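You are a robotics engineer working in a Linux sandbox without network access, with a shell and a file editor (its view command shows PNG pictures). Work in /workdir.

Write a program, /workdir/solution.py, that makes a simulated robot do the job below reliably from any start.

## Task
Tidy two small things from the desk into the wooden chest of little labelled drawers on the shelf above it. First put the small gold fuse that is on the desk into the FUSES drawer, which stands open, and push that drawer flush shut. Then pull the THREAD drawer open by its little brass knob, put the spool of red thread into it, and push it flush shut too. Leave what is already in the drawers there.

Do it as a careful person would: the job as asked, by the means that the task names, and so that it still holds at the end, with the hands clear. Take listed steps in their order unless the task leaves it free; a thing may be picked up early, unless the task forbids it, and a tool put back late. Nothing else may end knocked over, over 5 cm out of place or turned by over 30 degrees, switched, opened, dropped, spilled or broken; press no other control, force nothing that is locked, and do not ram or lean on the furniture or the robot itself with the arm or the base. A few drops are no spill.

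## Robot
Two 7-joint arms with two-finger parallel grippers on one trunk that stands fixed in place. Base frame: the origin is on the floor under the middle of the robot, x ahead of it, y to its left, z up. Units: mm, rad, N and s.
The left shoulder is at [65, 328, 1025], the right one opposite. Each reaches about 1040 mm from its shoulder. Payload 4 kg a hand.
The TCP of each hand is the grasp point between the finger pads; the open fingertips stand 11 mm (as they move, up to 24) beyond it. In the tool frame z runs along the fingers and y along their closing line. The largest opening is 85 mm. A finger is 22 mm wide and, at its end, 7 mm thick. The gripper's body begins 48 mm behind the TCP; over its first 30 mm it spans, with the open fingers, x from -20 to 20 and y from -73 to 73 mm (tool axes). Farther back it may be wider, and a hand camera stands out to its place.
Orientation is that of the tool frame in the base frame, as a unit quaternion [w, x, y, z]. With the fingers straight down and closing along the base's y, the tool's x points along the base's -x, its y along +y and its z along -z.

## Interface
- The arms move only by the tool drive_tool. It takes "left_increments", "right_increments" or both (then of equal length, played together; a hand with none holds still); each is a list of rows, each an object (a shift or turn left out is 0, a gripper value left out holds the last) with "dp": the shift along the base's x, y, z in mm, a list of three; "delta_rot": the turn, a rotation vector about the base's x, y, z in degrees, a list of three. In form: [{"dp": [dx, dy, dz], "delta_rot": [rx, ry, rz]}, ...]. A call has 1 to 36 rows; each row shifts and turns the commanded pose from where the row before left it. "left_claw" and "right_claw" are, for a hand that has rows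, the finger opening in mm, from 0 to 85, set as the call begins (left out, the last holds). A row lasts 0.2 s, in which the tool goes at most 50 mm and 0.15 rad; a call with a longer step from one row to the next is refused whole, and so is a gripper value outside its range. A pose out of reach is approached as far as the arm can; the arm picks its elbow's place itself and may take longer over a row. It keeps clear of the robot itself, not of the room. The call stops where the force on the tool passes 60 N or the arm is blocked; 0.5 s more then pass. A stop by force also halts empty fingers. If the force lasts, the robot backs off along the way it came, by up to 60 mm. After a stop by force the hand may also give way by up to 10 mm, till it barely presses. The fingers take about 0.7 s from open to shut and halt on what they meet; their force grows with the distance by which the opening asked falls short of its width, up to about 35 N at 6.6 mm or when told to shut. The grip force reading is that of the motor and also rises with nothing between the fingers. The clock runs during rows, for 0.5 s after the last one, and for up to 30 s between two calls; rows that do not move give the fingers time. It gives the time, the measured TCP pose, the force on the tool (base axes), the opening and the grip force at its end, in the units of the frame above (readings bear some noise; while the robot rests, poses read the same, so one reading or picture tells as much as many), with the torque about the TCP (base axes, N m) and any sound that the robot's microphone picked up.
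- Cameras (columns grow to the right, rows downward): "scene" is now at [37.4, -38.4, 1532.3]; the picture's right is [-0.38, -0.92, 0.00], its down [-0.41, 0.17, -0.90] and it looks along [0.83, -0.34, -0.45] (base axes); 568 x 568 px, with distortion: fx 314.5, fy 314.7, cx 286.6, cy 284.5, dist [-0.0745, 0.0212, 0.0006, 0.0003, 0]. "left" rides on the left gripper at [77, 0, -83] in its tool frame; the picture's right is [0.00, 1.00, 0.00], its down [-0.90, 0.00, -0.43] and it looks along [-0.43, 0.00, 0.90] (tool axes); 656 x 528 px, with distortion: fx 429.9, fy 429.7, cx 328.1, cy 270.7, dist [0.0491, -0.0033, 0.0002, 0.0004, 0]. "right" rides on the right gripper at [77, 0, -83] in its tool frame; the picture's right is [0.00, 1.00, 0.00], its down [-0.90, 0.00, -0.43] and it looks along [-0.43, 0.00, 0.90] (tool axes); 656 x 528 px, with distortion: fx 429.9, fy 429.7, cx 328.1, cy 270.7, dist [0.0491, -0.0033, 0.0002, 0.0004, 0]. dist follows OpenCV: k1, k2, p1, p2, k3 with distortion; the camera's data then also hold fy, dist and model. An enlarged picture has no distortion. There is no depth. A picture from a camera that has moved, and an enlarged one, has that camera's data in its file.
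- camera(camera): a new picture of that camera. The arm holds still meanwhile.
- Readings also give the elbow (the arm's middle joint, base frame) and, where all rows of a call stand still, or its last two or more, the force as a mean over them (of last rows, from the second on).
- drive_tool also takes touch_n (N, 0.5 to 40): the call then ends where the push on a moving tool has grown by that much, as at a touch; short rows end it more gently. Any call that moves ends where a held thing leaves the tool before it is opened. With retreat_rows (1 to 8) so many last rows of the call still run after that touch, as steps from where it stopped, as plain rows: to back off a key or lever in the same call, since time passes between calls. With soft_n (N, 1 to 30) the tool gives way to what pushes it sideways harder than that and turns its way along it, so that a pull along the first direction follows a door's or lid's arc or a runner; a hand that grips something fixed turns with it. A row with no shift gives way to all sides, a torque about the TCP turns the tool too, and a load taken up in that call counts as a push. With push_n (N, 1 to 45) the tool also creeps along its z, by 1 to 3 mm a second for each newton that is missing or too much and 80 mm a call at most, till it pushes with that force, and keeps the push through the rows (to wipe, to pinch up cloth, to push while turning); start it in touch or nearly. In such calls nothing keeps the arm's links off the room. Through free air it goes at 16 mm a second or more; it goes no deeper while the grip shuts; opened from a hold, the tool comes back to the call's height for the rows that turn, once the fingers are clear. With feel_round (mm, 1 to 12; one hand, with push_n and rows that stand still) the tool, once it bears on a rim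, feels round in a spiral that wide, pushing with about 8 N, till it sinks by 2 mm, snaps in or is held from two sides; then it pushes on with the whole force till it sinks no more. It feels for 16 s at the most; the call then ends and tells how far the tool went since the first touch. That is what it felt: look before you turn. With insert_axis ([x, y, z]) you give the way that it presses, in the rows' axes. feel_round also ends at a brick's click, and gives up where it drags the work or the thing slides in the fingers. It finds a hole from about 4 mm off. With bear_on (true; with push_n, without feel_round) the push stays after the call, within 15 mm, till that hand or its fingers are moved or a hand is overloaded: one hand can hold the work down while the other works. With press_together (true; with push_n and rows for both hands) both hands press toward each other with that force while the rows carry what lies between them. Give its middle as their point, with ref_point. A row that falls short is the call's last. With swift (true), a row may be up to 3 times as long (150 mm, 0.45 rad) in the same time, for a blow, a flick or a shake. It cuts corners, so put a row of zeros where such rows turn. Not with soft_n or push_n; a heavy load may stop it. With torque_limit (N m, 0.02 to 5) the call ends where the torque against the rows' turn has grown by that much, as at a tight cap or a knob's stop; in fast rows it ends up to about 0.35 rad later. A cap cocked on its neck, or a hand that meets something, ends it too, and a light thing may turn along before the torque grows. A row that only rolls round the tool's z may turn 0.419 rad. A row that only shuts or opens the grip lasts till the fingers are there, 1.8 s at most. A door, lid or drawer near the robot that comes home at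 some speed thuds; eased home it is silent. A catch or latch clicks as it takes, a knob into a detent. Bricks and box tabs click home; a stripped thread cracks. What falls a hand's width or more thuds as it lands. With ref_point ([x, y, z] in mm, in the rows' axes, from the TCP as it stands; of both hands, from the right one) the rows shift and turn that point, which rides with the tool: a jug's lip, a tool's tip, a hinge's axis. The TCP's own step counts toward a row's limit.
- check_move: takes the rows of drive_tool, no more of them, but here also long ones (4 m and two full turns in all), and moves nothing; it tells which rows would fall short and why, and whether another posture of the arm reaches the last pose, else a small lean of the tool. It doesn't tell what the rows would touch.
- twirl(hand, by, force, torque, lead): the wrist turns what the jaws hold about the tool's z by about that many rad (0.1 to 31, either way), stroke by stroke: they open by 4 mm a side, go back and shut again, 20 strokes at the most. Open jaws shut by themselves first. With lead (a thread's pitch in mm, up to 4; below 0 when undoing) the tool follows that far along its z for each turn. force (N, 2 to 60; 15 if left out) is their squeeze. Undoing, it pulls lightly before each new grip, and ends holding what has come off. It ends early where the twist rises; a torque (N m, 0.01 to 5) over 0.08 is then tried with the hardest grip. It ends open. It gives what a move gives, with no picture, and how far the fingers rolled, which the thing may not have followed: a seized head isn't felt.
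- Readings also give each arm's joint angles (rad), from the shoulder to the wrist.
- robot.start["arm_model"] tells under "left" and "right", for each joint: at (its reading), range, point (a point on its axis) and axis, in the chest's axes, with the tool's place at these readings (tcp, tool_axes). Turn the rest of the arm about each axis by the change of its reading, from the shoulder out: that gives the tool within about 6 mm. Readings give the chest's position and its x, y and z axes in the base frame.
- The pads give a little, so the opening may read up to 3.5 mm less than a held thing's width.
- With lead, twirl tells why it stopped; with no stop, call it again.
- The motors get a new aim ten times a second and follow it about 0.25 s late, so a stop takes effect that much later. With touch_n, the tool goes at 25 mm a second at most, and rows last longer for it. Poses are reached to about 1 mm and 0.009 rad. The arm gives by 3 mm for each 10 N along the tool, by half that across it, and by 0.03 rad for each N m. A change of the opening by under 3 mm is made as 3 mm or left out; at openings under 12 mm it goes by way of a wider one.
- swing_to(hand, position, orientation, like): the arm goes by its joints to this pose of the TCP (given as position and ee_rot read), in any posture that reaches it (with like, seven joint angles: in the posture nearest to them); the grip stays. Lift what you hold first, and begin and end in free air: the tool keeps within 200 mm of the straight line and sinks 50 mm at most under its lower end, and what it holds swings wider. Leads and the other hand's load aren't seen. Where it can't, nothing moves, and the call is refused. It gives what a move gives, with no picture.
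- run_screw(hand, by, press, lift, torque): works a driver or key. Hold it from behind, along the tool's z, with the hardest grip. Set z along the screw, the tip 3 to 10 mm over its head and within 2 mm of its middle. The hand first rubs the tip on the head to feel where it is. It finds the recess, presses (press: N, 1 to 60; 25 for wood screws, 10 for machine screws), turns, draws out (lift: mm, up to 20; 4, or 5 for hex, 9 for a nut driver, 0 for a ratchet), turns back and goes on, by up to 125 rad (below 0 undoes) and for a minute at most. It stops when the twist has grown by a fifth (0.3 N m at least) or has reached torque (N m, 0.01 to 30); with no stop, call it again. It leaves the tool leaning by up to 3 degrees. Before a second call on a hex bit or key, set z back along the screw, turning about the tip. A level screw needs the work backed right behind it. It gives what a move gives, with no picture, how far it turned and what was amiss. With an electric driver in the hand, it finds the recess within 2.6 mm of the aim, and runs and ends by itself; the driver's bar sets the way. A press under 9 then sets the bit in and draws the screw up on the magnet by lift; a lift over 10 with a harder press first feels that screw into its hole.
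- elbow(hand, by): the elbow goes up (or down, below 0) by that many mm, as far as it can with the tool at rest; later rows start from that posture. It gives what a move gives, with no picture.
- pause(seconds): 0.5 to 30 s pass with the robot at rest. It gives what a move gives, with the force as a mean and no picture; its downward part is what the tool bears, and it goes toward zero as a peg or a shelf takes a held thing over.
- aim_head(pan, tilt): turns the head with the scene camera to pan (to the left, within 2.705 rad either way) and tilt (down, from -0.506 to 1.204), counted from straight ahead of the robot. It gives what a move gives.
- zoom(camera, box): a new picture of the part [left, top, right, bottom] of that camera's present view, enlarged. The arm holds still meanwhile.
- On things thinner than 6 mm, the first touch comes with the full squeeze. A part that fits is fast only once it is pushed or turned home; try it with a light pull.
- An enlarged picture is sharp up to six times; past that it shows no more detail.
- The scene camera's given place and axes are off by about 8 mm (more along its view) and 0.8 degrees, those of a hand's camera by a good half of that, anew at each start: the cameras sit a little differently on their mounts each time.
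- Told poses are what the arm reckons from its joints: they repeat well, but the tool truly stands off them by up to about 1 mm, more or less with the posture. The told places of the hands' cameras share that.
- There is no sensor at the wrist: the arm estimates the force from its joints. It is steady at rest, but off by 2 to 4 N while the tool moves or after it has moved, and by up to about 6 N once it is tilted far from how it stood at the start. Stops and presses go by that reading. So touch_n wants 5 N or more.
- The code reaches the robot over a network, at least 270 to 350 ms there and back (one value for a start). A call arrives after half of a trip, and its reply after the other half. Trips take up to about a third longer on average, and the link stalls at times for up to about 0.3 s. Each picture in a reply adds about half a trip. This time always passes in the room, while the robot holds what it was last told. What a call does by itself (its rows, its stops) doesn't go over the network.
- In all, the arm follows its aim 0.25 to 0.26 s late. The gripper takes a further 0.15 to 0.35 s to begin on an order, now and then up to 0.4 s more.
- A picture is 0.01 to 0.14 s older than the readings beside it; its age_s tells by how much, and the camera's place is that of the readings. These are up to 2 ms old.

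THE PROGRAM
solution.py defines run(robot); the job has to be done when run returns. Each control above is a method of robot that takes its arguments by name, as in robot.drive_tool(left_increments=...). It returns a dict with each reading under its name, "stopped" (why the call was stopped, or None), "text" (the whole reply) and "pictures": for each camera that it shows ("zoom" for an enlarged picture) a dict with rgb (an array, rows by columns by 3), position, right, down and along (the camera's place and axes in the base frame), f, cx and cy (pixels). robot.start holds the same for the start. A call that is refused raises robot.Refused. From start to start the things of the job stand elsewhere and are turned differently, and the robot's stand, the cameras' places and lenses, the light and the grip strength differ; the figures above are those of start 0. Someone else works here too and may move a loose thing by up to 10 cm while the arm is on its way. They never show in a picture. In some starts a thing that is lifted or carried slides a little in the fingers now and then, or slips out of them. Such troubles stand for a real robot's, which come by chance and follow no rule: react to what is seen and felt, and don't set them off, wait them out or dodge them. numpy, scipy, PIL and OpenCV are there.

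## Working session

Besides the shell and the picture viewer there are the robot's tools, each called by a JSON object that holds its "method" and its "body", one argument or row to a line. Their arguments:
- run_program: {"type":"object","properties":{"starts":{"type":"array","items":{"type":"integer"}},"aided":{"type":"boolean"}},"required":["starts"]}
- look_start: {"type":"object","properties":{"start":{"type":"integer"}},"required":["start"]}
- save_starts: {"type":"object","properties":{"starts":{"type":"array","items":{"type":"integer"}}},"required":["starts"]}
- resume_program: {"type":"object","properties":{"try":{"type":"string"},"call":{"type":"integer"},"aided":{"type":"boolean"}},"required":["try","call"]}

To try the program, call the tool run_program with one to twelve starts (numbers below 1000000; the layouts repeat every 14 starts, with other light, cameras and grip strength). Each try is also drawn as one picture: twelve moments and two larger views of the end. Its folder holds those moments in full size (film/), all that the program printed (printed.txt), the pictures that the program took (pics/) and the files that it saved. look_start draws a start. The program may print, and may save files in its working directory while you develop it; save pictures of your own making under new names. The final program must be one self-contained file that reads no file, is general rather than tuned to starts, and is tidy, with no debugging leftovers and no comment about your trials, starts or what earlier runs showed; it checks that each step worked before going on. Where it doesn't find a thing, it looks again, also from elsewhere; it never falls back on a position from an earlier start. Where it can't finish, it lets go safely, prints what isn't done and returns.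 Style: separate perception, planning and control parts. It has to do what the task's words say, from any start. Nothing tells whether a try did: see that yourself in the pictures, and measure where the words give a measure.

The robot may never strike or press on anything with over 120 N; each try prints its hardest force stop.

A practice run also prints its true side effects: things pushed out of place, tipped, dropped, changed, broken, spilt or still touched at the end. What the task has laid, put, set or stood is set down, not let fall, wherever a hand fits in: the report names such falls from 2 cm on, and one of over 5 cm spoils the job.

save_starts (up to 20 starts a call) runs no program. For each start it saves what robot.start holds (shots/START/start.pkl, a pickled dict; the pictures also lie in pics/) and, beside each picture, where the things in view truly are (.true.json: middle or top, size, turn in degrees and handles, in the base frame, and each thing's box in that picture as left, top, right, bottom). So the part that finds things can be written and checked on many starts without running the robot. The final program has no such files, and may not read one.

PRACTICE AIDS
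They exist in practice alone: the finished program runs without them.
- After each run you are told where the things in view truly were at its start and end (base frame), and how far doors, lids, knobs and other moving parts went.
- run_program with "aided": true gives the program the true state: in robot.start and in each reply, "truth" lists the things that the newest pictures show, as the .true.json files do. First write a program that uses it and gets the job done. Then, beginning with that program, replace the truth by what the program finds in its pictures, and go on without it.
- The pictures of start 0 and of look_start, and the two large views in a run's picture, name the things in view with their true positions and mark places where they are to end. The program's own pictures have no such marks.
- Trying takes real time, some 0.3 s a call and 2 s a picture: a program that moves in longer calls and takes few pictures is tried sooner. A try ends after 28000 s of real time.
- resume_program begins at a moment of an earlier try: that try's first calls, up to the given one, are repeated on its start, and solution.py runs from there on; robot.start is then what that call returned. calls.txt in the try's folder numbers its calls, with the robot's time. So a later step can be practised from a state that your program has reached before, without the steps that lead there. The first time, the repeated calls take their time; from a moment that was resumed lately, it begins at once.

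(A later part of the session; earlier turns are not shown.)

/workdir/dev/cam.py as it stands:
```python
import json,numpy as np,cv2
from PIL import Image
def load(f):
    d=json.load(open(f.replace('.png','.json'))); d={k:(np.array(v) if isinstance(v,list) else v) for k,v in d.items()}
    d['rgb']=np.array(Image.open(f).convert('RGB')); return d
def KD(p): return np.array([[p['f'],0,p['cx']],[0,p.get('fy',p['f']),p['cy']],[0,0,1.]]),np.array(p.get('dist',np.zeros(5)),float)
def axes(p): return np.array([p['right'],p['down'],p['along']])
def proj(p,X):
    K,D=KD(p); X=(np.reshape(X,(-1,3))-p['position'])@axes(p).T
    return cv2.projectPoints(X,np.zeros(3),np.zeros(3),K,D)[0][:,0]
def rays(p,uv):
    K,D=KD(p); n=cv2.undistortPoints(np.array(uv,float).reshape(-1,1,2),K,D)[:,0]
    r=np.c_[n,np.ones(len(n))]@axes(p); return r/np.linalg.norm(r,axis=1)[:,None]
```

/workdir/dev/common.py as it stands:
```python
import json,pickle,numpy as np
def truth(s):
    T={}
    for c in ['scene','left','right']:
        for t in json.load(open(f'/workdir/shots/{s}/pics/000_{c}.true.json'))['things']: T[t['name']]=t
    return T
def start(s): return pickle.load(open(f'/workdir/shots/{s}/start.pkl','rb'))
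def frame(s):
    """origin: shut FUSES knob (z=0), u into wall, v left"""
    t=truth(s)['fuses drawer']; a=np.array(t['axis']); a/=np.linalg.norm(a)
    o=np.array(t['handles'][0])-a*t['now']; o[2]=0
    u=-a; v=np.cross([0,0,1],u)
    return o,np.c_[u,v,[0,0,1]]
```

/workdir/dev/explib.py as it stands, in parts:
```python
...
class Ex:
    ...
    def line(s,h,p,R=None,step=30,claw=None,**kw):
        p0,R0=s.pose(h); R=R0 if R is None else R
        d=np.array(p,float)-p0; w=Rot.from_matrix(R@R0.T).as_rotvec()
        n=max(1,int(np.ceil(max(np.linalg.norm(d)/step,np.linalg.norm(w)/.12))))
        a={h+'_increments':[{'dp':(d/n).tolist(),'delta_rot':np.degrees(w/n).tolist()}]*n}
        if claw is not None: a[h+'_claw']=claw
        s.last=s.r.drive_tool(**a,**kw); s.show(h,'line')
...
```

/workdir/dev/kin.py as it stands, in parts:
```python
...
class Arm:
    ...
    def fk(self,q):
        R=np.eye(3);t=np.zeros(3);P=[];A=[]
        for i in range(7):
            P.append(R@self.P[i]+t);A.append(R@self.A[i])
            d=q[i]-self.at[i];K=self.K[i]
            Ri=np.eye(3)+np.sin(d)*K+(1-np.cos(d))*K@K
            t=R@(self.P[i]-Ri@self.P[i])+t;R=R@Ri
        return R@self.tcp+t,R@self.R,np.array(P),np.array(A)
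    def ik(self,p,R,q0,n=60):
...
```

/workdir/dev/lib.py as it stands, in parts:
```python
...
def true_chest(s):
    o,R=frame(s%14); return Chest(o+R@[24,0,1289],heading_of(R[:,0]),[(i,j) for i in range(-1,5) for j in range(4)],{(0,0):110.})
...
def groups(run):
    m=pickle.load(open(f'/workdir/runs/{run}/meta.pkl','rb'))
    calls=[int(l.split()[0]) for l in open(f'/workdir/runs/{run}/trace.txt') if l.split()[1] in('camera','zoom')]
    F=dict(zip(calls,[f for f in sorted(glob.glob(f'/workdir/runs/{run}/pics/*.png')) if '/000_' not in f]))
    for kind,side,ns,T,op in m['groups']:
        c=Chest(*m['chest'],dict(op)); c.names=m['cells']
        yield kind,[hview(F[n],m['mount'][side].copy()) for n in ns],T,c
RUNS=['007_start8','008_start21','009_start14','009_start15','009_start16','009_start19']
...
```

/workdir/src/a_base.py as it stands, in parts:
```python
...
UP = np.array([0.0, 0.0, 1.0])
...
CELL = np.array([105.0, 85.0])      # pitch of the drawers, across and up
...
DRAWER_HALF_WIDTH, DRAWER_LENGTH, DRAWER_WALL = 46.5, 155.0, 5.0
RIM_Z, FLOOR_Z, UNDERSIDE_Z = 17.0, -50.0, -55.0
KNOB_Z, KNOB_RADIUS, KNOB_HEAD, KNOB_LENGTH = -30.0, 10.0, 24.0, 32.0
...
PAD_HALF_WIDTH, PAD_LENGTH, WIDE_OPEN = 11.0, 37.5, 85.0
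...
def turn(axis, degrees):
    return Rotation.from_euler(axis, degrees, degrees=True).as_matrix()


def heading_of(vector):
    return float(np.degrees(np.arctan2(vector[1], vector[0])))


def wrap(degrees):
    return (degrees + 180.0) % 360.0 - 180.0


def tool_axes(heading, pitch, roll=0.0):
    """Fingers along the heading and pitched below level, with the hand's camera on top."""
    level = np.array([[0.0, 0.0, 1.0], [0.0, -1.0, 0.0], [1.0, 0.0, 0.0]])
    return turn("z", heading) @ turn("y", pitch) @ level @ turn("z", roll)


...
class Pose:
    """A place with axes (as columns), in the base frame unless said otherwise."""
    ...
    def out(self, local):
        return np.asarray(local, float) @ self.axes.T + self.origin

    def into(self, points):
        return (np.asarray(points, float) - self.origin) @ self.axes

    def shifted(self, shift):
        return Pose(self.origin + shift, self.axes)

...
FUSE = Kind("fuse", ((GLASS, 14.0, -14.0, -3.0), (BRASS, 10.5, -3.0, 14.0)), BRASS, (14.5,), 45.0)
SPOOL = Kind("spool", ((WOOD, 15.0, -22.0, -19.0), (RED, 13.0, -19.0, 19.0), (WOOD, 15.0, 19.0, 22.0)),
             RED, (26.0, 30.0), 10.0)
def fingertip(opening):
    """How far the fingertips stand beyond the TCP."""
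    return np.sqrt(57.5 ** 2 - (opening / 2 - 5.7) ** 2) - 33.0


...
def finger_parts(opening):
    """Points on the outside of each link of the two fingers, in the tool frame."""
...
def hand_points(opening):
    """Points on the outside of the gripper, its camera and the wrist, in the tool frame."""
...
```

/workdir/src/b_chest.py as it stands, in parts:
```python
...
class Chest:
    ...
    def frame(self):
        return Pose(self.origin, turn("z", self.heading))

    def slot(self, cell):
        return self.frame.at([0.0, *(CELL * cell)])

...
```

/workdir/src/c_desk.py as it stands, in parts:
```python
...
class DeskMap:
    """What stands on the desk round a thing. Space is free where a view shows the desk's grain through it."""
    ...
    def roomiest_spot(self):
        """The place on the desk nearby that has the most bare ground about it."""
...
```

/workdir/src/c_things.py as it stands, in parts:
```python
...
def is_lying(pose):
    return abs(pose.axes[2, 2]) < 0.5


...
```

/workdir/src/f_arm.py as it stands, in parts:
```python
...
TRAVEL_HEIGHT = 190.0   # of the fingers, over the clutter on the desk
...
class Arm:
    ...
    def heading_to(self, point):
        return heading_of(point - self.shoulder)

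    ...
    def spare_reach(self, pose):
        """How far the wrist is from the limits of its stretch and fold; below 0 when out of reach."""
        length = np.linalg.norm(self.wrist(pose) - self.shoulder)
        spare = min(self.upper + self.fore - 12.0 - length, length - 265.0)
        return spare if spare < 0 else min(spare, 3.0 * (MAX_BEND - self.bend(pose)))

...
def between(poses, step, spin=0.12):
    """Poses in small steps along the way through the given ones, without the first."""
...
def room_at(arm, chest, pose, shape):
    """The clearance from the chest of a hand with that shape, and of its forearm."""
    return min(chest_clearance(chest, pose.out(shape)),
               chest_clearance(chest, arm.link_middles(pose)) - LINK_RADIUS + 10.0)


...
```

View /workdir/pics/m.png

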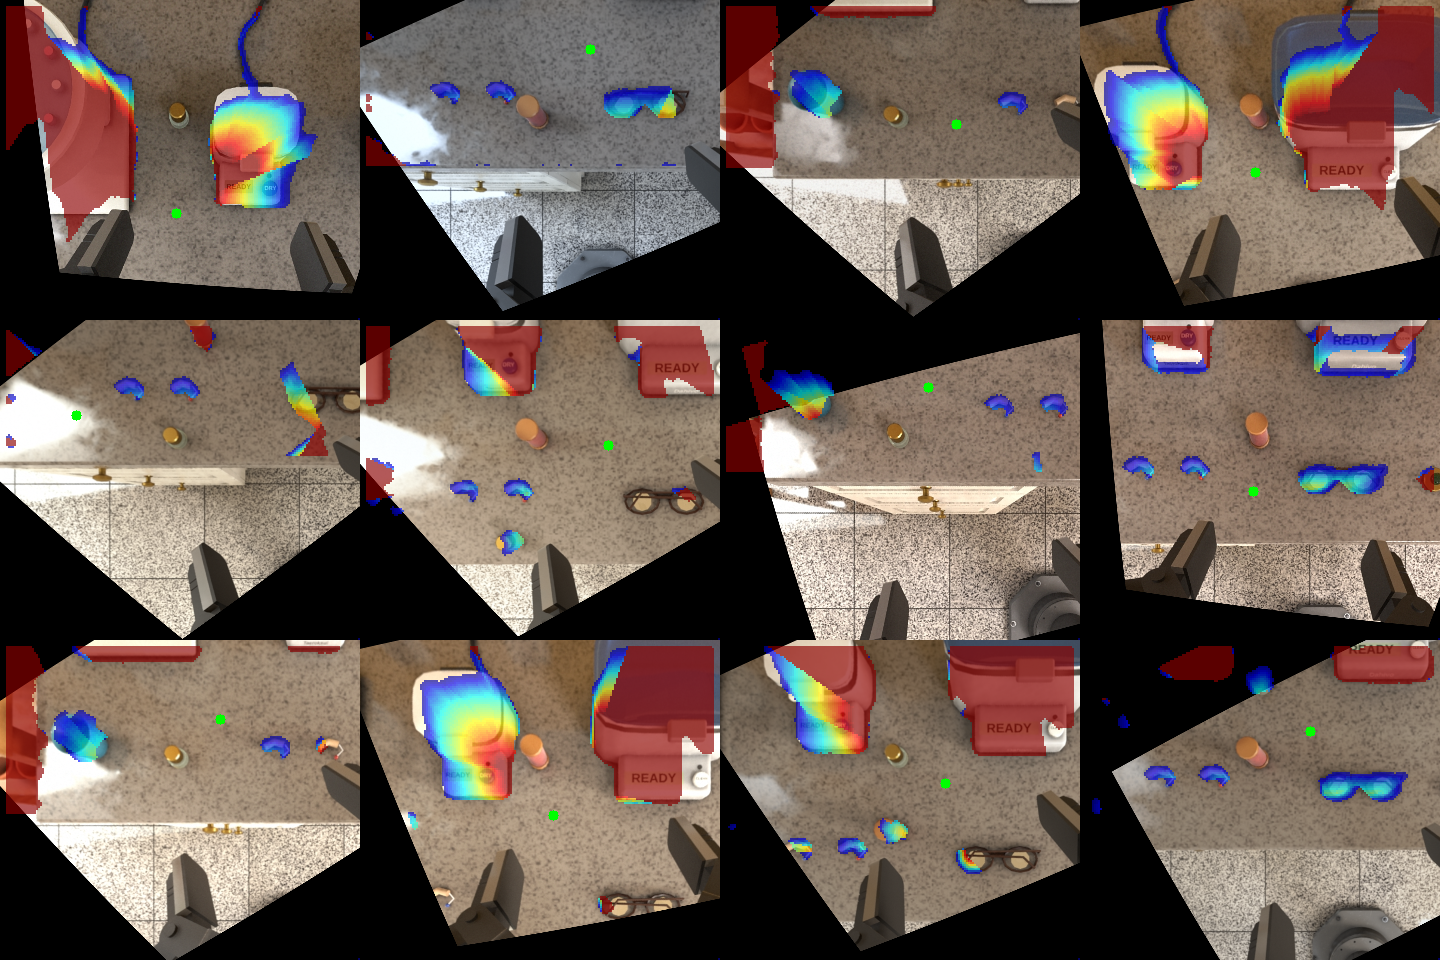

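```bash
cd /workdir && cat > src/g_plan.py <<'E'
# ======================================================================================
# Planning: grips, and places in a drawer
# ======================================================================================

@dataclass
class Hold:
    """A thing as it sits between the fingers."""
    kind: Kind
    pose: Pose      # in the tool frame
    width: float

    @property
    def release_opening(self):
        return round(self.width + 5.0)

    def points(self):
        return self.pose.out(self.kind.points())


@dataclass
class Grip:
    hold: Hold
    pose: Pose
    opening: int
    clearance: float
    for_drawer: bool    # whether the thing can go into the drawer as it is then held
    cost: float
    high: Pose = None


@dataclass
class Placing:
    front: Pose
    over: Pose
    low: Pose
    pitch: float
    fall: float
    gap: float


def standing_hold(kind, pitch, height, flipped=False):
    """The hold on a standing thing whose axis runs through the pads' lowest corner, at that height."""
    sign, level = (-1.0 if flipped else 1.0), height - kind.half_height
    width = 2 * max(radius for _, radius, *ends in kind.parts if max(sign * np.array(ends)) > level + 1.0)
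    axes = tool_axes(0.0, pitch)
    tool = Pose(level * UP - axes @ [-PAD_HALF_WIDTH, 0.0, fingertip(width)], axes)
    return Hold(kind, Pose(tool.into(np.zeros(3)), axes.T @ turn("x", 180.0 * flipped)), width)


def grip_poses(arm, kind, thing, desk_z, drawer_pitch, height):
    """All ways to take a resting thing, each with its pitch against the thing and its swerve from the arm's line."""
    natural = arm.heading_to(thing.origin)
    if not is_lying(thing):
        for pitch in drawer_pitch + np.array([0.0, 4.0, 8.0, 16.0, 26.0, 38.0, 50.0]):
            hold = standing_hold(kind, pitch, height, flipped=thing.axes[2, 2] < 0)
            for swerve in np.arange(-78.0, 79.0, 6.0):
                axes = tool_axes(natural + swerve, pitch)
                yield hold, Pose(thing.origin - axes @ hold.pose.origin, axes), pitch, swerve
        return
    for flipped in (False, True):
        top = thing.axes[:, 2] * (-1.0 if flipped else 1.0)
        for pitch in np.r_[drawer_pitch, drawer_pitch - 8.0, 10.0, 0.0, -15.0, -30.0, -45.0]:
            hold = standing_hold(kind, pitch, min(height, kind.half_height), flipped)
            axes = np.c_[-UP, np.cross(top, -UP), top] @ tool_axes(0.0, pitch)
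            pose = Pose(thing.origin - axes @ hold.pose.origin, axes)
            pose = pose.shifted((desk_z + 4.0 - pose.out(np.vstack(finger_parts(round(hold.width))))[:, 2].min()) * UP)
            yield (Hold(kind, Pose(pose.into(thing.origin), hold.pose.axes), hold.width), pose, pitch,
                   wrap(heading_of(top) - natural))


def raised(arm, chest, pose, shape):
    """The pose lifted clear of the clutter as far as the shelf and the arm's reach allow, or None."""
    for rise in (TRAVEL_HEIGHT, 155.0, 120.0, 90.0):
        steps = between([pose, pose.shifted(rise * UP)], 40.0)
        if all(arm.spare_reach(step) > 0.0 and room_at(arm, chest, step, shape[::5]) > 12.0 for step in [pose] + steps):
            return steps[-1]
    return None


def plan_grips(arm, chest, desk, kind, thing, drawer_pitch):
    """Grips, best first: clear of the other things, and at the pitch that the drawer will ask for."""
    grips, desk_z = [], desk.frame.origin[2]
    for rank, height in enumerate(kind.grip_heights):
        for hold, pose, pitch, swerve in grip_poses(arm, kind, thing, desk_z, drawer_pitch, height):
            tilt = abs(pitch - drawer_pitch)
            for play in (8.0, 4.0) if arm.spare_reach(pose) > 0.0 else ():
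                opening = round((2 * kind.radius if is_lying(thing) else hold.width) + 2 * play)
                points = pose.out(hand_points(opening))
                behind_fingers = pose.into(points)[:, 2] < -30.0
                clearance = min(desk.gaps(points).min(), points[behind_fingers, 2].min() - desk_z)
                cost = (0.4 * max(0.0, 12.0 - clearance) ** 2 + 300.0 * (clearance < 3.0) + 15.0 * tilt / kind.max_tilt
                        + 60.0 * (tilt > kind.max_tilt) + 0.04 * abs(swerve) + 3.0 * rank + (8.0 - play)
                        + 0.05 * max(0.0, 60.0 - arm.spare_reach(pose)))
                grips.append(Grip(hold, pose, opening, clearance, tilt <= kind.max_tilt, cost))
    for grip in sorted(grips, key=lambda grip: grip.cost):
        grip.high = raised(arm, chest, grip.pose, hand_points(grip.opening))
        if grip.high is not None:
            yield grip


def plan_moves_aside(arm, chest, desk, grip, drawer_pitch):
    """Poses (high, low), best first, that set a thing down where it can be taken anew for the drawer."""
    kind, middle = grip.hold.kind, grip.pose.out(grip.hold.pose.origin)
    spot = np.r_[desk.roomiest_spot()[:2], middle[2]]
    shape, options = hand_points(grip.opening), []
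    for spin in np.arange(-120.0, 121.0, 15.0):
        low = Pose(spot + turn("z", spin) @ (grip.pose.origin - middle), turn("z", spin) @ grip.pose.axes)
        high, clearance = raised(arm, chest, low, shape), desk.gaps(low.out(shape)).min()
        if high is not None and clearance > 5.0:
            ease = max(arm.spare_reach(pose) - 0.3 * abs(swerve) for _, pose, pitch, swerve in
                       grip_poses(arm, kind, Pose(spot, low.axes @ grip.hold.pose.axes), desk.frame.origin[2],
                                  drawer_pitch, kind.grip_heights[0]) if pitch == drawer_pitch)
            options.append((0.1 * abs(spin) - min(ease, 40.0) - min(clearance, 20.0), high, low))
    return [option[1:] for option in sorted(options, key=lambda option: option[0])]


class DrawerMap:
    """An open drawer from above, in its own frame: what a hand must keep over, and a thing beside."""

    XS, YS = np.arange(-60.0, 200.0), np.arange(-130.0, 131.0)
    MARGIN = 2.5

    def __init__(self, opening, spools):
        x, y = np.meshgrid(self.XS, self.YS, indexing="ij")
        side, margin = np.abs(y), self.MARGIN
        to_walls = np.minimum(x - DRAWER_WALL, DRAWER_HALF_WIDTH - DRAWER_WALL - side)
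        to_spools = np.min([np.hypot(x - a, y - b) - SPOOL.radius for a, b in spools] + [to_walls + 99.0], axis=0)
        self.gap = np.minimum(to_walls, to_spools)
        on_drawer = (x > -margin) & (side < DRAWER_HALF_WIDTH + margin)
        self.ground = margin + np.select([on_drawer & (to_walls < margin), to_spools < margin, on_drawer],
                                         [RIM_Z, FLOOR_Z + 2 * SPOOL.half_height, FLOOR_Z], KNOB_Z + KNOB_RADIUS)
        off_knob = np.abs(y - CELL[0] * np.round(y / CELL[0])) - KNOB_RADIUS
        self.overhung = x > opening - 2 * margin - KNOB_LENGTH * (off_knob < 2 * margin)

    def read(self, layer, places, points):
        """The layer's values under the points, for each of the places that they are moved to."""
        i, j = (np.clip(np.round(places[:, None, k] + points[None, :, k] - span[0]).astype(int), 0, len(span) - 1)
                for k, span in enumerate((self.XS, self.YS)))
        return layer[i, j]


def plan_placings(arm, chest, cell, spools, hold_at):
    """Ways, best first, to let a thing go low and upright on free floor; hold_at gives the hold for a pitch."""
    drawer, opening = chest.drawer(cell), chest.openings[cell]
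    chart, natural = DrawerMap(opening, spools), wrap(arm.heading_to(drawer.origin) - chest.heading)
    grid = np.dstack(np.meshgrid(np.arange(20.0, opening - 10.0, 2.0), np.arange(-28.0, 29.0))).reshape(-1, 2)
    options = []
    for pitch in np.arange(18.0, 45.0, 3.0):
        hold = hold_at(pitch)
        shape = np.vstack([hand_points(hold.release_opening), *finger_parts(round(hold.width))[::5]])
        for yaw in np.arange(-42.0, 43.0, 6.0):
            axes = tool_axes(yaw, pitch)
            hand, thing = ((points - hold.pose.origin) @ axes.T for points in (shape, hold.points()))
            tilt = np.degrees(np.arccos(min(1.0, abs((axes @ hold.pose.axes)[2, 2]))))
            over_z = RIM_Z + max(14.0 - thing[:, 2].min(), 6.0 - hand[:, 2].min())

            def tool_at(x, y, z):
                return Pose(drawer.out([x, y, z] - axes @ hold.pose.origin), drawer.axes @ axes)

            if arm.spare_reach(tool_at(30.0, 0.0, over_z)) < -10.0:
                continue
            gaps = chart.read(chart.gap, grid, thing).min(1)
            places, gaps = grid[gaps > 1.5], gaps[gaps > 1.5]
            both = np.vstack([hand, thing])
            upper = both[(both[:, 0] > -25.0) & (both[:, 2] + over_z > CELL[1] + KNOB_Z - KNOB_RADIUS - 5.0)]
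            free = ~chart.read(chart.overhung, places, upper).any(1)
            places, gaps, lower = places[free], gaps[free], hand[hand[:, 2] < hand[:, 2].min() + 45.0]
            rest_z = FLOOR_Z - thing[:, 2].min()
            low_z = np.maximum((chart.read(chart.ground, places, lower) - lower[:, 2]).max(1), rest_z + 1.0)
            costs = (low_z - rest_z + 0.25 * np.maximum(0.0, 11.0 - gaps) ** 2 + 12.0 * (tilt / hold.kind.max_tilt) ** 2
                     + 0.03 * abs(yaw - natural))
            for k in np.argsort(costs)[:12]:
                over, low = tool_at(*places[k], over_z), tool_at(*places[k], low_z[k])
                front = over.shifted(-(places[k, 0] + 85.0) * drawer.axes[:, 0])
                spare = min(arm.spare_reach(pose) for pose in (front, over, low))
                if spare > 0.0:
                    options.append((costs[k] + 0.2 * max(0.0, 15.0 - spare), np.vstack([shape, hold.points()]),
                                    Placing(front, over, low, pitch, low_z[k] - rest_z, gaps[k])))
    for _, shape, placing in sorted(options, key=lambda option: option[0]):
        if all(room_at(arm, chest, pose, shape) > 1.5 for pose in between([placing.front, placing.over, placing.low], 15.0)):
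            yield placing


E
cd dev && cat > t10.py <<'E'
from lib import *
import time
for s in [0,1,2,3,5,7,8,10,11]:
    st=common.start(s); c=true_chest(s); arms=[Arm(st,h) for h in('left','right')]
    for cell,K,sp in(((0,0),FUSE,[]),((-1,0),SPOOL,[(37,12),(91,-12)])):
        c.openings={cell:109.}; a=min(arms,key=lambda a:np.linalg.norm(a.shoulder-c.slot(cell).origin)); t=time.time()
        p=next(plan_placings(a,c,cell,sp,lambda pi:standing_hold(K,pi,K.grip_heights[0])))
        h=standing_hold(K,p.pitch,K.grip_heights[0])
        print(s,K.name,'pitch',p.pitch,'yaw',round(wrap(heading_of(p.low.axes[:,2])-c.heading)),'nat',round(wrap(a.heading_to(c.drawer(cell).origin)-c.heading)),'at',c.drawer(cell).into(p.low.out(h.pose.origin))[:2],'fall %.0f gap %.1f spare %.0f'%(p.fall,p.gap,a.spare_reach(p.over)),round(time.time()-t,1),end=' | ')
    print()
A=Arm(common.start(0),'left')
for r in RUNS:
    for kind,vs,T,c in groups(r):
        if kind.startswith('survey'):
            C=np.array(T[kind[7:]]['centre']); K=FUSE if 'fuse' in kind else SPOOL; t=time.time()
            D=DeskMap(vs,Pose(np.r_[C[:2],760],c.frame.axes),K.points()+C)
            cell=c.names['FUSES' if K is FUSE else 'THREAD']; a=min([Arm(common.start(0),h) for h in('left','right')],key=lambda a:np.linalg.norm(a.shoulder-c.slot(cell).origin))
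            g=next(plan_grips(a,c,D,K,Pose(C,np.eye(3)),33.))
            print(r,K.name,'head',round(wrap(heading_of(g.pose.axes[:,2])-c.heading)),'pitch',round(np.degrees(np.arcsin(-g.pose.axes[2,2]))),'op',g.opening,'clear %.1f cost %.0f'%(g.clearance,g.cost),g.for_drawer,round((g.high.origin-g.pose.origin)[2]),len(plan_moves_aside(a,c,D,g,33.)),round(time.time()-t,1))
import kin
for h,sg in(('left',1),('right',-1)):
    k=kin.Arm(common.start(0),h)
    q,e=k.ik(np.array([395,330*sg,1090.]),tool_axes(0,50),np.array([-1.7,.6,-2.1,2.2,.6,.7,-1.])*[sg,1,sg,1,sg,1,sg]); print(h,q,e,k.fk(q)[2][3])
E
python3 t10.py
```

```text
0 fuse pitch 30.0 yaw 30 nat 39 at [38.  4.] fall 40 gap 19.0 spare 15 3.9 | 0 spool pitch 33.0 yaw 42 nat 32 at [ 54. -20.] fall 42 gap 6.5 spare 25 1.7 | 
1 fuse pitch 27.0 yaw 0 nat -6 at [58. 12.] fall 39 gap 15.5 spare 10 5.5 | 1 spool pitch 21.0 yaw -18 nat -14 at [ 54. -20.] fall 43 gap 6.5 spare 20 0.9 | 
2 fuse pitch 42.0 yaw 6 nat 17 at [58. -7.] fall 25 gap 20.5 spare 28 12.7 | 2 spool pitch 36.0 yaw 42 nat 7 at [ 54. -20.] fall 42 gap 6.5 spare 20 2.7 | 
3 fuse pitch 42.0 yaw 6 nat 30 at [58. -7.] fall 25 gap 20.5 spare 49 11.1 | 3 spool pitch 42.0 yaw 42 nat 21 at [ 56. -18.] fall 37 gap 5.2 spare 59 3.1 | 
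5 fuse pitch 33.0 yaw 12 nat 33 at [58. -4.] fall 35 gap 23.5 spare 17 7.6 | 5 spool pitch 36.0 yaw 42 nat 25 at [ 54. -20.] fall 42 gap 6.5 spare 26 2.4 | 
7 fuse pitch 42.0 yaw 6 nat 23 at [58. -7.] fall 25 gap 20.5 spare 43 12.0 | 7 spool pitch 42.0 yaw 42 nat 13 at [ 56. -18.] fall 37 gap 5.2 spare 27 3.2 | 
8 fuse pitch 21.0 yaw -6 nat -20 at [34.  6.] fall 45 gap 15.0 spare 18 2.6 | 8 spool pitch 18.0 yaw 12 nat 19 at [ 54. -20.] fall 44 gap 6.5 spare 27 0.6 | 
10 fuse pitch 21.0 yaw 0 nat 20 at [ 36. -13.] fall 44 gap 14.5 spare 13 2.6 | 10 spool pitch 24.0 yaw 12 nat 12 at [ 54. -20.] fall 43 gap 6.5 spare 15 0.8 | 
11 fuse pitch 24.0 yaw 6 nat 13 at [58. -3.] fall 43 gap 24.5 spare 15 4.1 | 11 spool pitch 24.0 yaw 6 nat 5 at [ 54. -20.] fall 43 gap 6.5 spare 24 1.1 | 
007_start8 fuse head -6 pitch 33 op 37 clear 0.0 cost 358 True 190 6 0.6
007_start8 spool head 38 pitch 33 op 46 clear 27.8 cost 0 True 190 7 0.9
008_start21 fuse head 62 pitch 33 op 37 clear 22.4 cost 0 True 190 15 0.7
008_start21 spool head 19 pitch 33 op 46 clear 0.0 cost 358 True 190 3 0.9
009_start14 fuse head 62 pitch 33 op 37 clear 17.8 cost 0 True 190 6 0.6
009_start14 spool head 50 pitch 33 op 46 clear 14.8 cost 0 True 190 5 0.8
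009_start15 fuse head -6 pitch 33 op 37 clear 22.4 cost 1 True 190 10 0.6
009_start15 spool head -11 pitch 33 op 46 clear 11.1 cost 1 True 190 4 0.8
009_start16 fuse head 54 pitch 33 op 37 clear 22.4 cost 0 True 190 8 0.7
009_start16 spool head 36 pitch 37 op 46 clear 9.3 cost 10 True 190 4 0.9
009_start19 fuse head 55 pitch 41 op 37 clear 11.0 cost 4 True 190 0 0.7
009_start19 spool head 15 pitch 33 op 46 clear 15.2 cost 1 True 190 5 0.9
left [-1.98  0.56 -2.5   2.23  0.87  0.88 -0.91] 0.013361823414709702 [ -43.16  526.34 1382.86]
right [ 2.07  0.57  2.73  2.26 -0.79  0.95  0.99] 0.0002781132582584639 [ -33.49 -121.36 1378.37]
```

```bash
cd /workdir && wc -l src/* dev/* && cat src/a_base.py
```

```text
  191 src/a_base.py
  311 src/b_chest.py
  113 src/c_desk.py
  170 src/c_things.py
  186 src/f_arm.py
  183 src/g_plan.py
  127 src/m_control.py
  119 src/p_job.py
   43 dev/ba.py
   13 dev/cam.py
   37 dev/collect.py
   13 dev/common.py
   28 dev/explib.py
   44 dev/kin.py
   33 dev/lib.py
   42 dev/main.py
   14 dev/mont.py
   19 dev/t1.py
   23 dev/t10.py
   36 dev/t2.py
   14 dev/t3.py
   19 dev/t4.py
   15 dev/t5.py
    8 dev/t6.py
   13 dev/t7.py
   18 dev/t8.py
   27 dev/t9.py
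   27 dev/trace.py
 1886 total
"""Tidy a fuse and a spool of thread from the desk into their labelled drawers.

Parts, in this order: shapes and geometry, perception, planning, control, the job.
Lengths are in mm, forces in N, and headings and pitches in degrees.
"""
from dataclasses import dataclass, field
from functools import lru_cache
from itertools import combinations

import cv2
import numpy as np
from scipy import ndimage
from scipy.optimize import least_squares, minimize
from scipy.spatial.transform import Rotation

# ======================================================================================
# Shapes and geometry
# ======================================================================================

UP = np.array([0.0, 0.0, 1.0])

# A drawer's axes: x into the chest, y to the left, z up, from the middle of its label.
CELL = np.array([105.0, 85.0])      # pitch of the drawers, across and up
LABEL = np.array([31.3, 7.5])       # half width and half height of a label
DRAWER_HALF_WIDTH, DRAWER_LENGTH, DRAWER_WALL = 46.5, 155.0, 5.0
RIM_Z, FLOOR_Z, UNDERSIDE_Z = 17.0, -50.0, -55.0
KNOB_Z, KNOB_RADIUS, KNOB_HEAD, KNOB_LENGTH = -30.0, 10.0, 24.0, 32.0
DRAWER_TRAVEL = 115.0
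SHELF_LEDGE, SHELF_DROP = 75.0, 95.0    # the shelf's front edge, and its underside below the lowest labels
BRACKET_DROP = 70.0
PAD_HALF_WIDTH, PAD_LENGTH, WIDE_OPEN = 11.0, 37.5, 85.0


class Trouble(Exception):
    """A step did not work."""


class NoWay(Trouble):
    """A pose cannot be reached; nothing has moved."""


def unit(vector):
    return np.asarray(vector, float) / np.linalg.norm(vector)


def turn(axis, degrees):
    return Rotation.from_euler(axis, degrees, degrees=True).as_matrix()


def heading_of(vector):
    return float(np.degrees(np.arctan2(vector[1], vector[0])))


def wrap(degrees):
    return (degrees + 180.0) % 360.0 - 180.0


def tool_axes(heading, pitch, roll=0.0):
    """Fingers along the heading and pitched below level, with the hand's camera on top."""
    level = np.array([[0.0, 0.0, 1.0], [0.0, -1.0, 0.0], [1.0, 0.0, 0.0]])
    return turn("z", heading) @ turn("y", pitch) @ level @ turn("z", roll)


def ring(count):
    angles = np.linspace(0.0, 2 * np.pi, count, endpoint=False)
    return np.c_[np.cos(angles), np.sin(angles), np.zeros(count)]


@dataclass
class Pose:
    """A place with axes (as columns), in the base frame unless said otherwise."""
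    origin: np.ndarray
    axes: np.ndarray

    def out(self, local):
        return np.asarray(local, float) @ self.axes.T + self.origin

    def into(self, points):
        return (np.asarray(points, float) - self.origin) @ self.axes

    def shifted(self, shift):
        return Pose(self.origin + shift, self.axes)

    def at(self, local):
        return Pose(self.out(local), self.axes)

    def toward(self, other, share):
        spin = Rotation.from_matrix(other.axes @ self.axes.T).as_rotvec()
        return Pose(self.origin + share * (other.origin - self.origin),
                    Rotation.from_rotvec(share * spin).as_matrix() @ self.axes)

    def distance(self, other):
        """The shift in mm and the turn in rad between two poses."""
        return (np.linalg.norm(other.origin - self.origin),
                Rotation.from_matrix(other.axes @ self.axes.T).magnitude())


@dataclass(frozen=True)
class Colour:
    """A hue (degrees) and its spread, its least strength against a grey ground, and the most as a multiple."""
    hue: float
    spread: float
    strength: float
    excess: float


@dataclass(frozen=True)
class Kind:
    """A small thing as a stack of cylinders (colour, radius, bottom, top) about its middle."""
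    name: str
    parts: tuple
    own_colour: Colour      # which tells it from its neighbours
    grip_heights: tuple     # of the fingers' lowest corner over its lower end, best first
    max_tilt: float         # at which it may be let go in the drawer

    @property
    def colours(self):
        return list(dict.fromkeys(part[0] for part in self.parts))

    @property
    def radius(self):
        return max(part[1] for part in self.parts)

    @property
    def half_height(self):
        return self.parts[-1][3]

    @property
    def reversible(self):
        return self.parts[0][:2] == self.parts[-1][:2]

    def rims(self, count=24):
        """For each part, points round its two ends."""
        return np.array([np.vstack([ring(count) * radius + [0, 0, z] for z in (bottom, top)])
                         for _, radius, bottom, top in self.parts])

    def points(self):
        return np.vstack([ring(24) * radius + [0, 0, z] for _, radius, bottom, top in self.parts
                          for z in np.linspace(bottom, top, int((top - bottom) / 5) + 2)])


BRASS, GLASS = Colour(60.0, 15.0, 0.32, 6.0), Colour(175.0, 35.0, 0.1, 7.0)
WOOD, RED = Colour(35.0, 15.0, 0.28, 5.0), Colour(-8.0, 24.0, 0.22, 14.0)
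FUSE = Kind("fuse", ((GLASS, 14.0, -14.0, -3.0), (BRASS, 10.5, -3.0, 14.0)), BRASS, (14.5,), 45.0)
SPOOL = Kind("spool", ((WOOD, 15.0, -22.0, -19.0), (RED, 13.0, -19.0, 19.0), (WOOD, 15.0, 19.0, 22.0)),
             RED, (26.0, 30.0), 10.0)


def fingertip(opening):
    """How far the fingertips stand beyond the TCP."""
    return np.sqrt(57.5 ** 2 - (opening / 2 - 5.7) ** 2) - 33.0


def box_points(x, y, z, step=3.0):
    spans = [np.linspace(low, high, int(np.ceil((high - low) / step)) + 1) for low, high in (x, y, z)]
    points = np.reshape(np.meshgrid(*spans), (3, -1)).T
    return points[((points == points.min(0)) | (points == points.max(0))).any(1)]


def bar_points(start, end, half_thickness, half_width):
    """A link of a finger, between two places in the tool's y and z."""
    length, along = np.linalg.norm(np.subtract(end, start)), unit(np.subtract(end, start))
    points = box_points((-half_width, half_width), (-half_thickness, half_thickness),
                        (-0.7 * half_thickness, length + 0.7 * half_thickness))
    return np.c_[points[:, 0], start + points[:, 2:] * along + points[:, 1:2] * [along[1], -along[0]]]


@lru_cache(None)
def finger_parts(opening):
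    """Points on the outside of each link of the two fingers, in the tool frame."""
    half, tip = opening / 2, fingertip(opening)
    swing = np.arctan2(half - 5.7, tip + 33.0) - np.arctan2(37.0, 44.0)
    crank = (30.6 + 31.5 * np.cos(swing) - 3.8 * np.sin(swing), -83.5 - 31.5 * np.sin(swing) - 3.8 * np.cos(swing))
    knuckle, heel = (half + 25.5, tip - 51.0), (half + 7.5, tip - 44.5)
    parts = [box_points((-PAD_HALF_WIDTH, PAD_HALF_WIDTH), (half, half + 7), (tip - PAD_LENGTH, tip)),
             box_points((-8, 8), (half + 7, half + 13), (tip - 40, tip - 6)),
             bar_points(knuckle, crank, 5.5, 13.5), bar_points((13.2, -77.5), heel, 6.0, 19.5),
             bar_points(heel, knuckle, 6.0, 8.0)]
    return parts + [part * [1, -1, 1] for part in parts]


@lru_cache(None)
def hand_points(opening):
    """Points on the outside of the gripper, its camera and the wrist, in the tool frame."""
    rounds = [(39, z) for z in range(-97, -140, -8)] + [(46, z) for z in range(-140, -300, -12)]
    boxes = [((-20, 20), (-42, 42), (-97, -63)), ((-68, -38), (-20, 20), (-117, -78)),
             ((66, 102), (-21, 21), (-100, -61)), ((40, 80), (-47, 47), (-160, -135))]
    return np.vstack(finger_parts(opening) + [ring(32) * radius + [0, 0, z] for radius, z in rounds]
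                     + [box_points(*box, step=6.0) for box in boxes])
```

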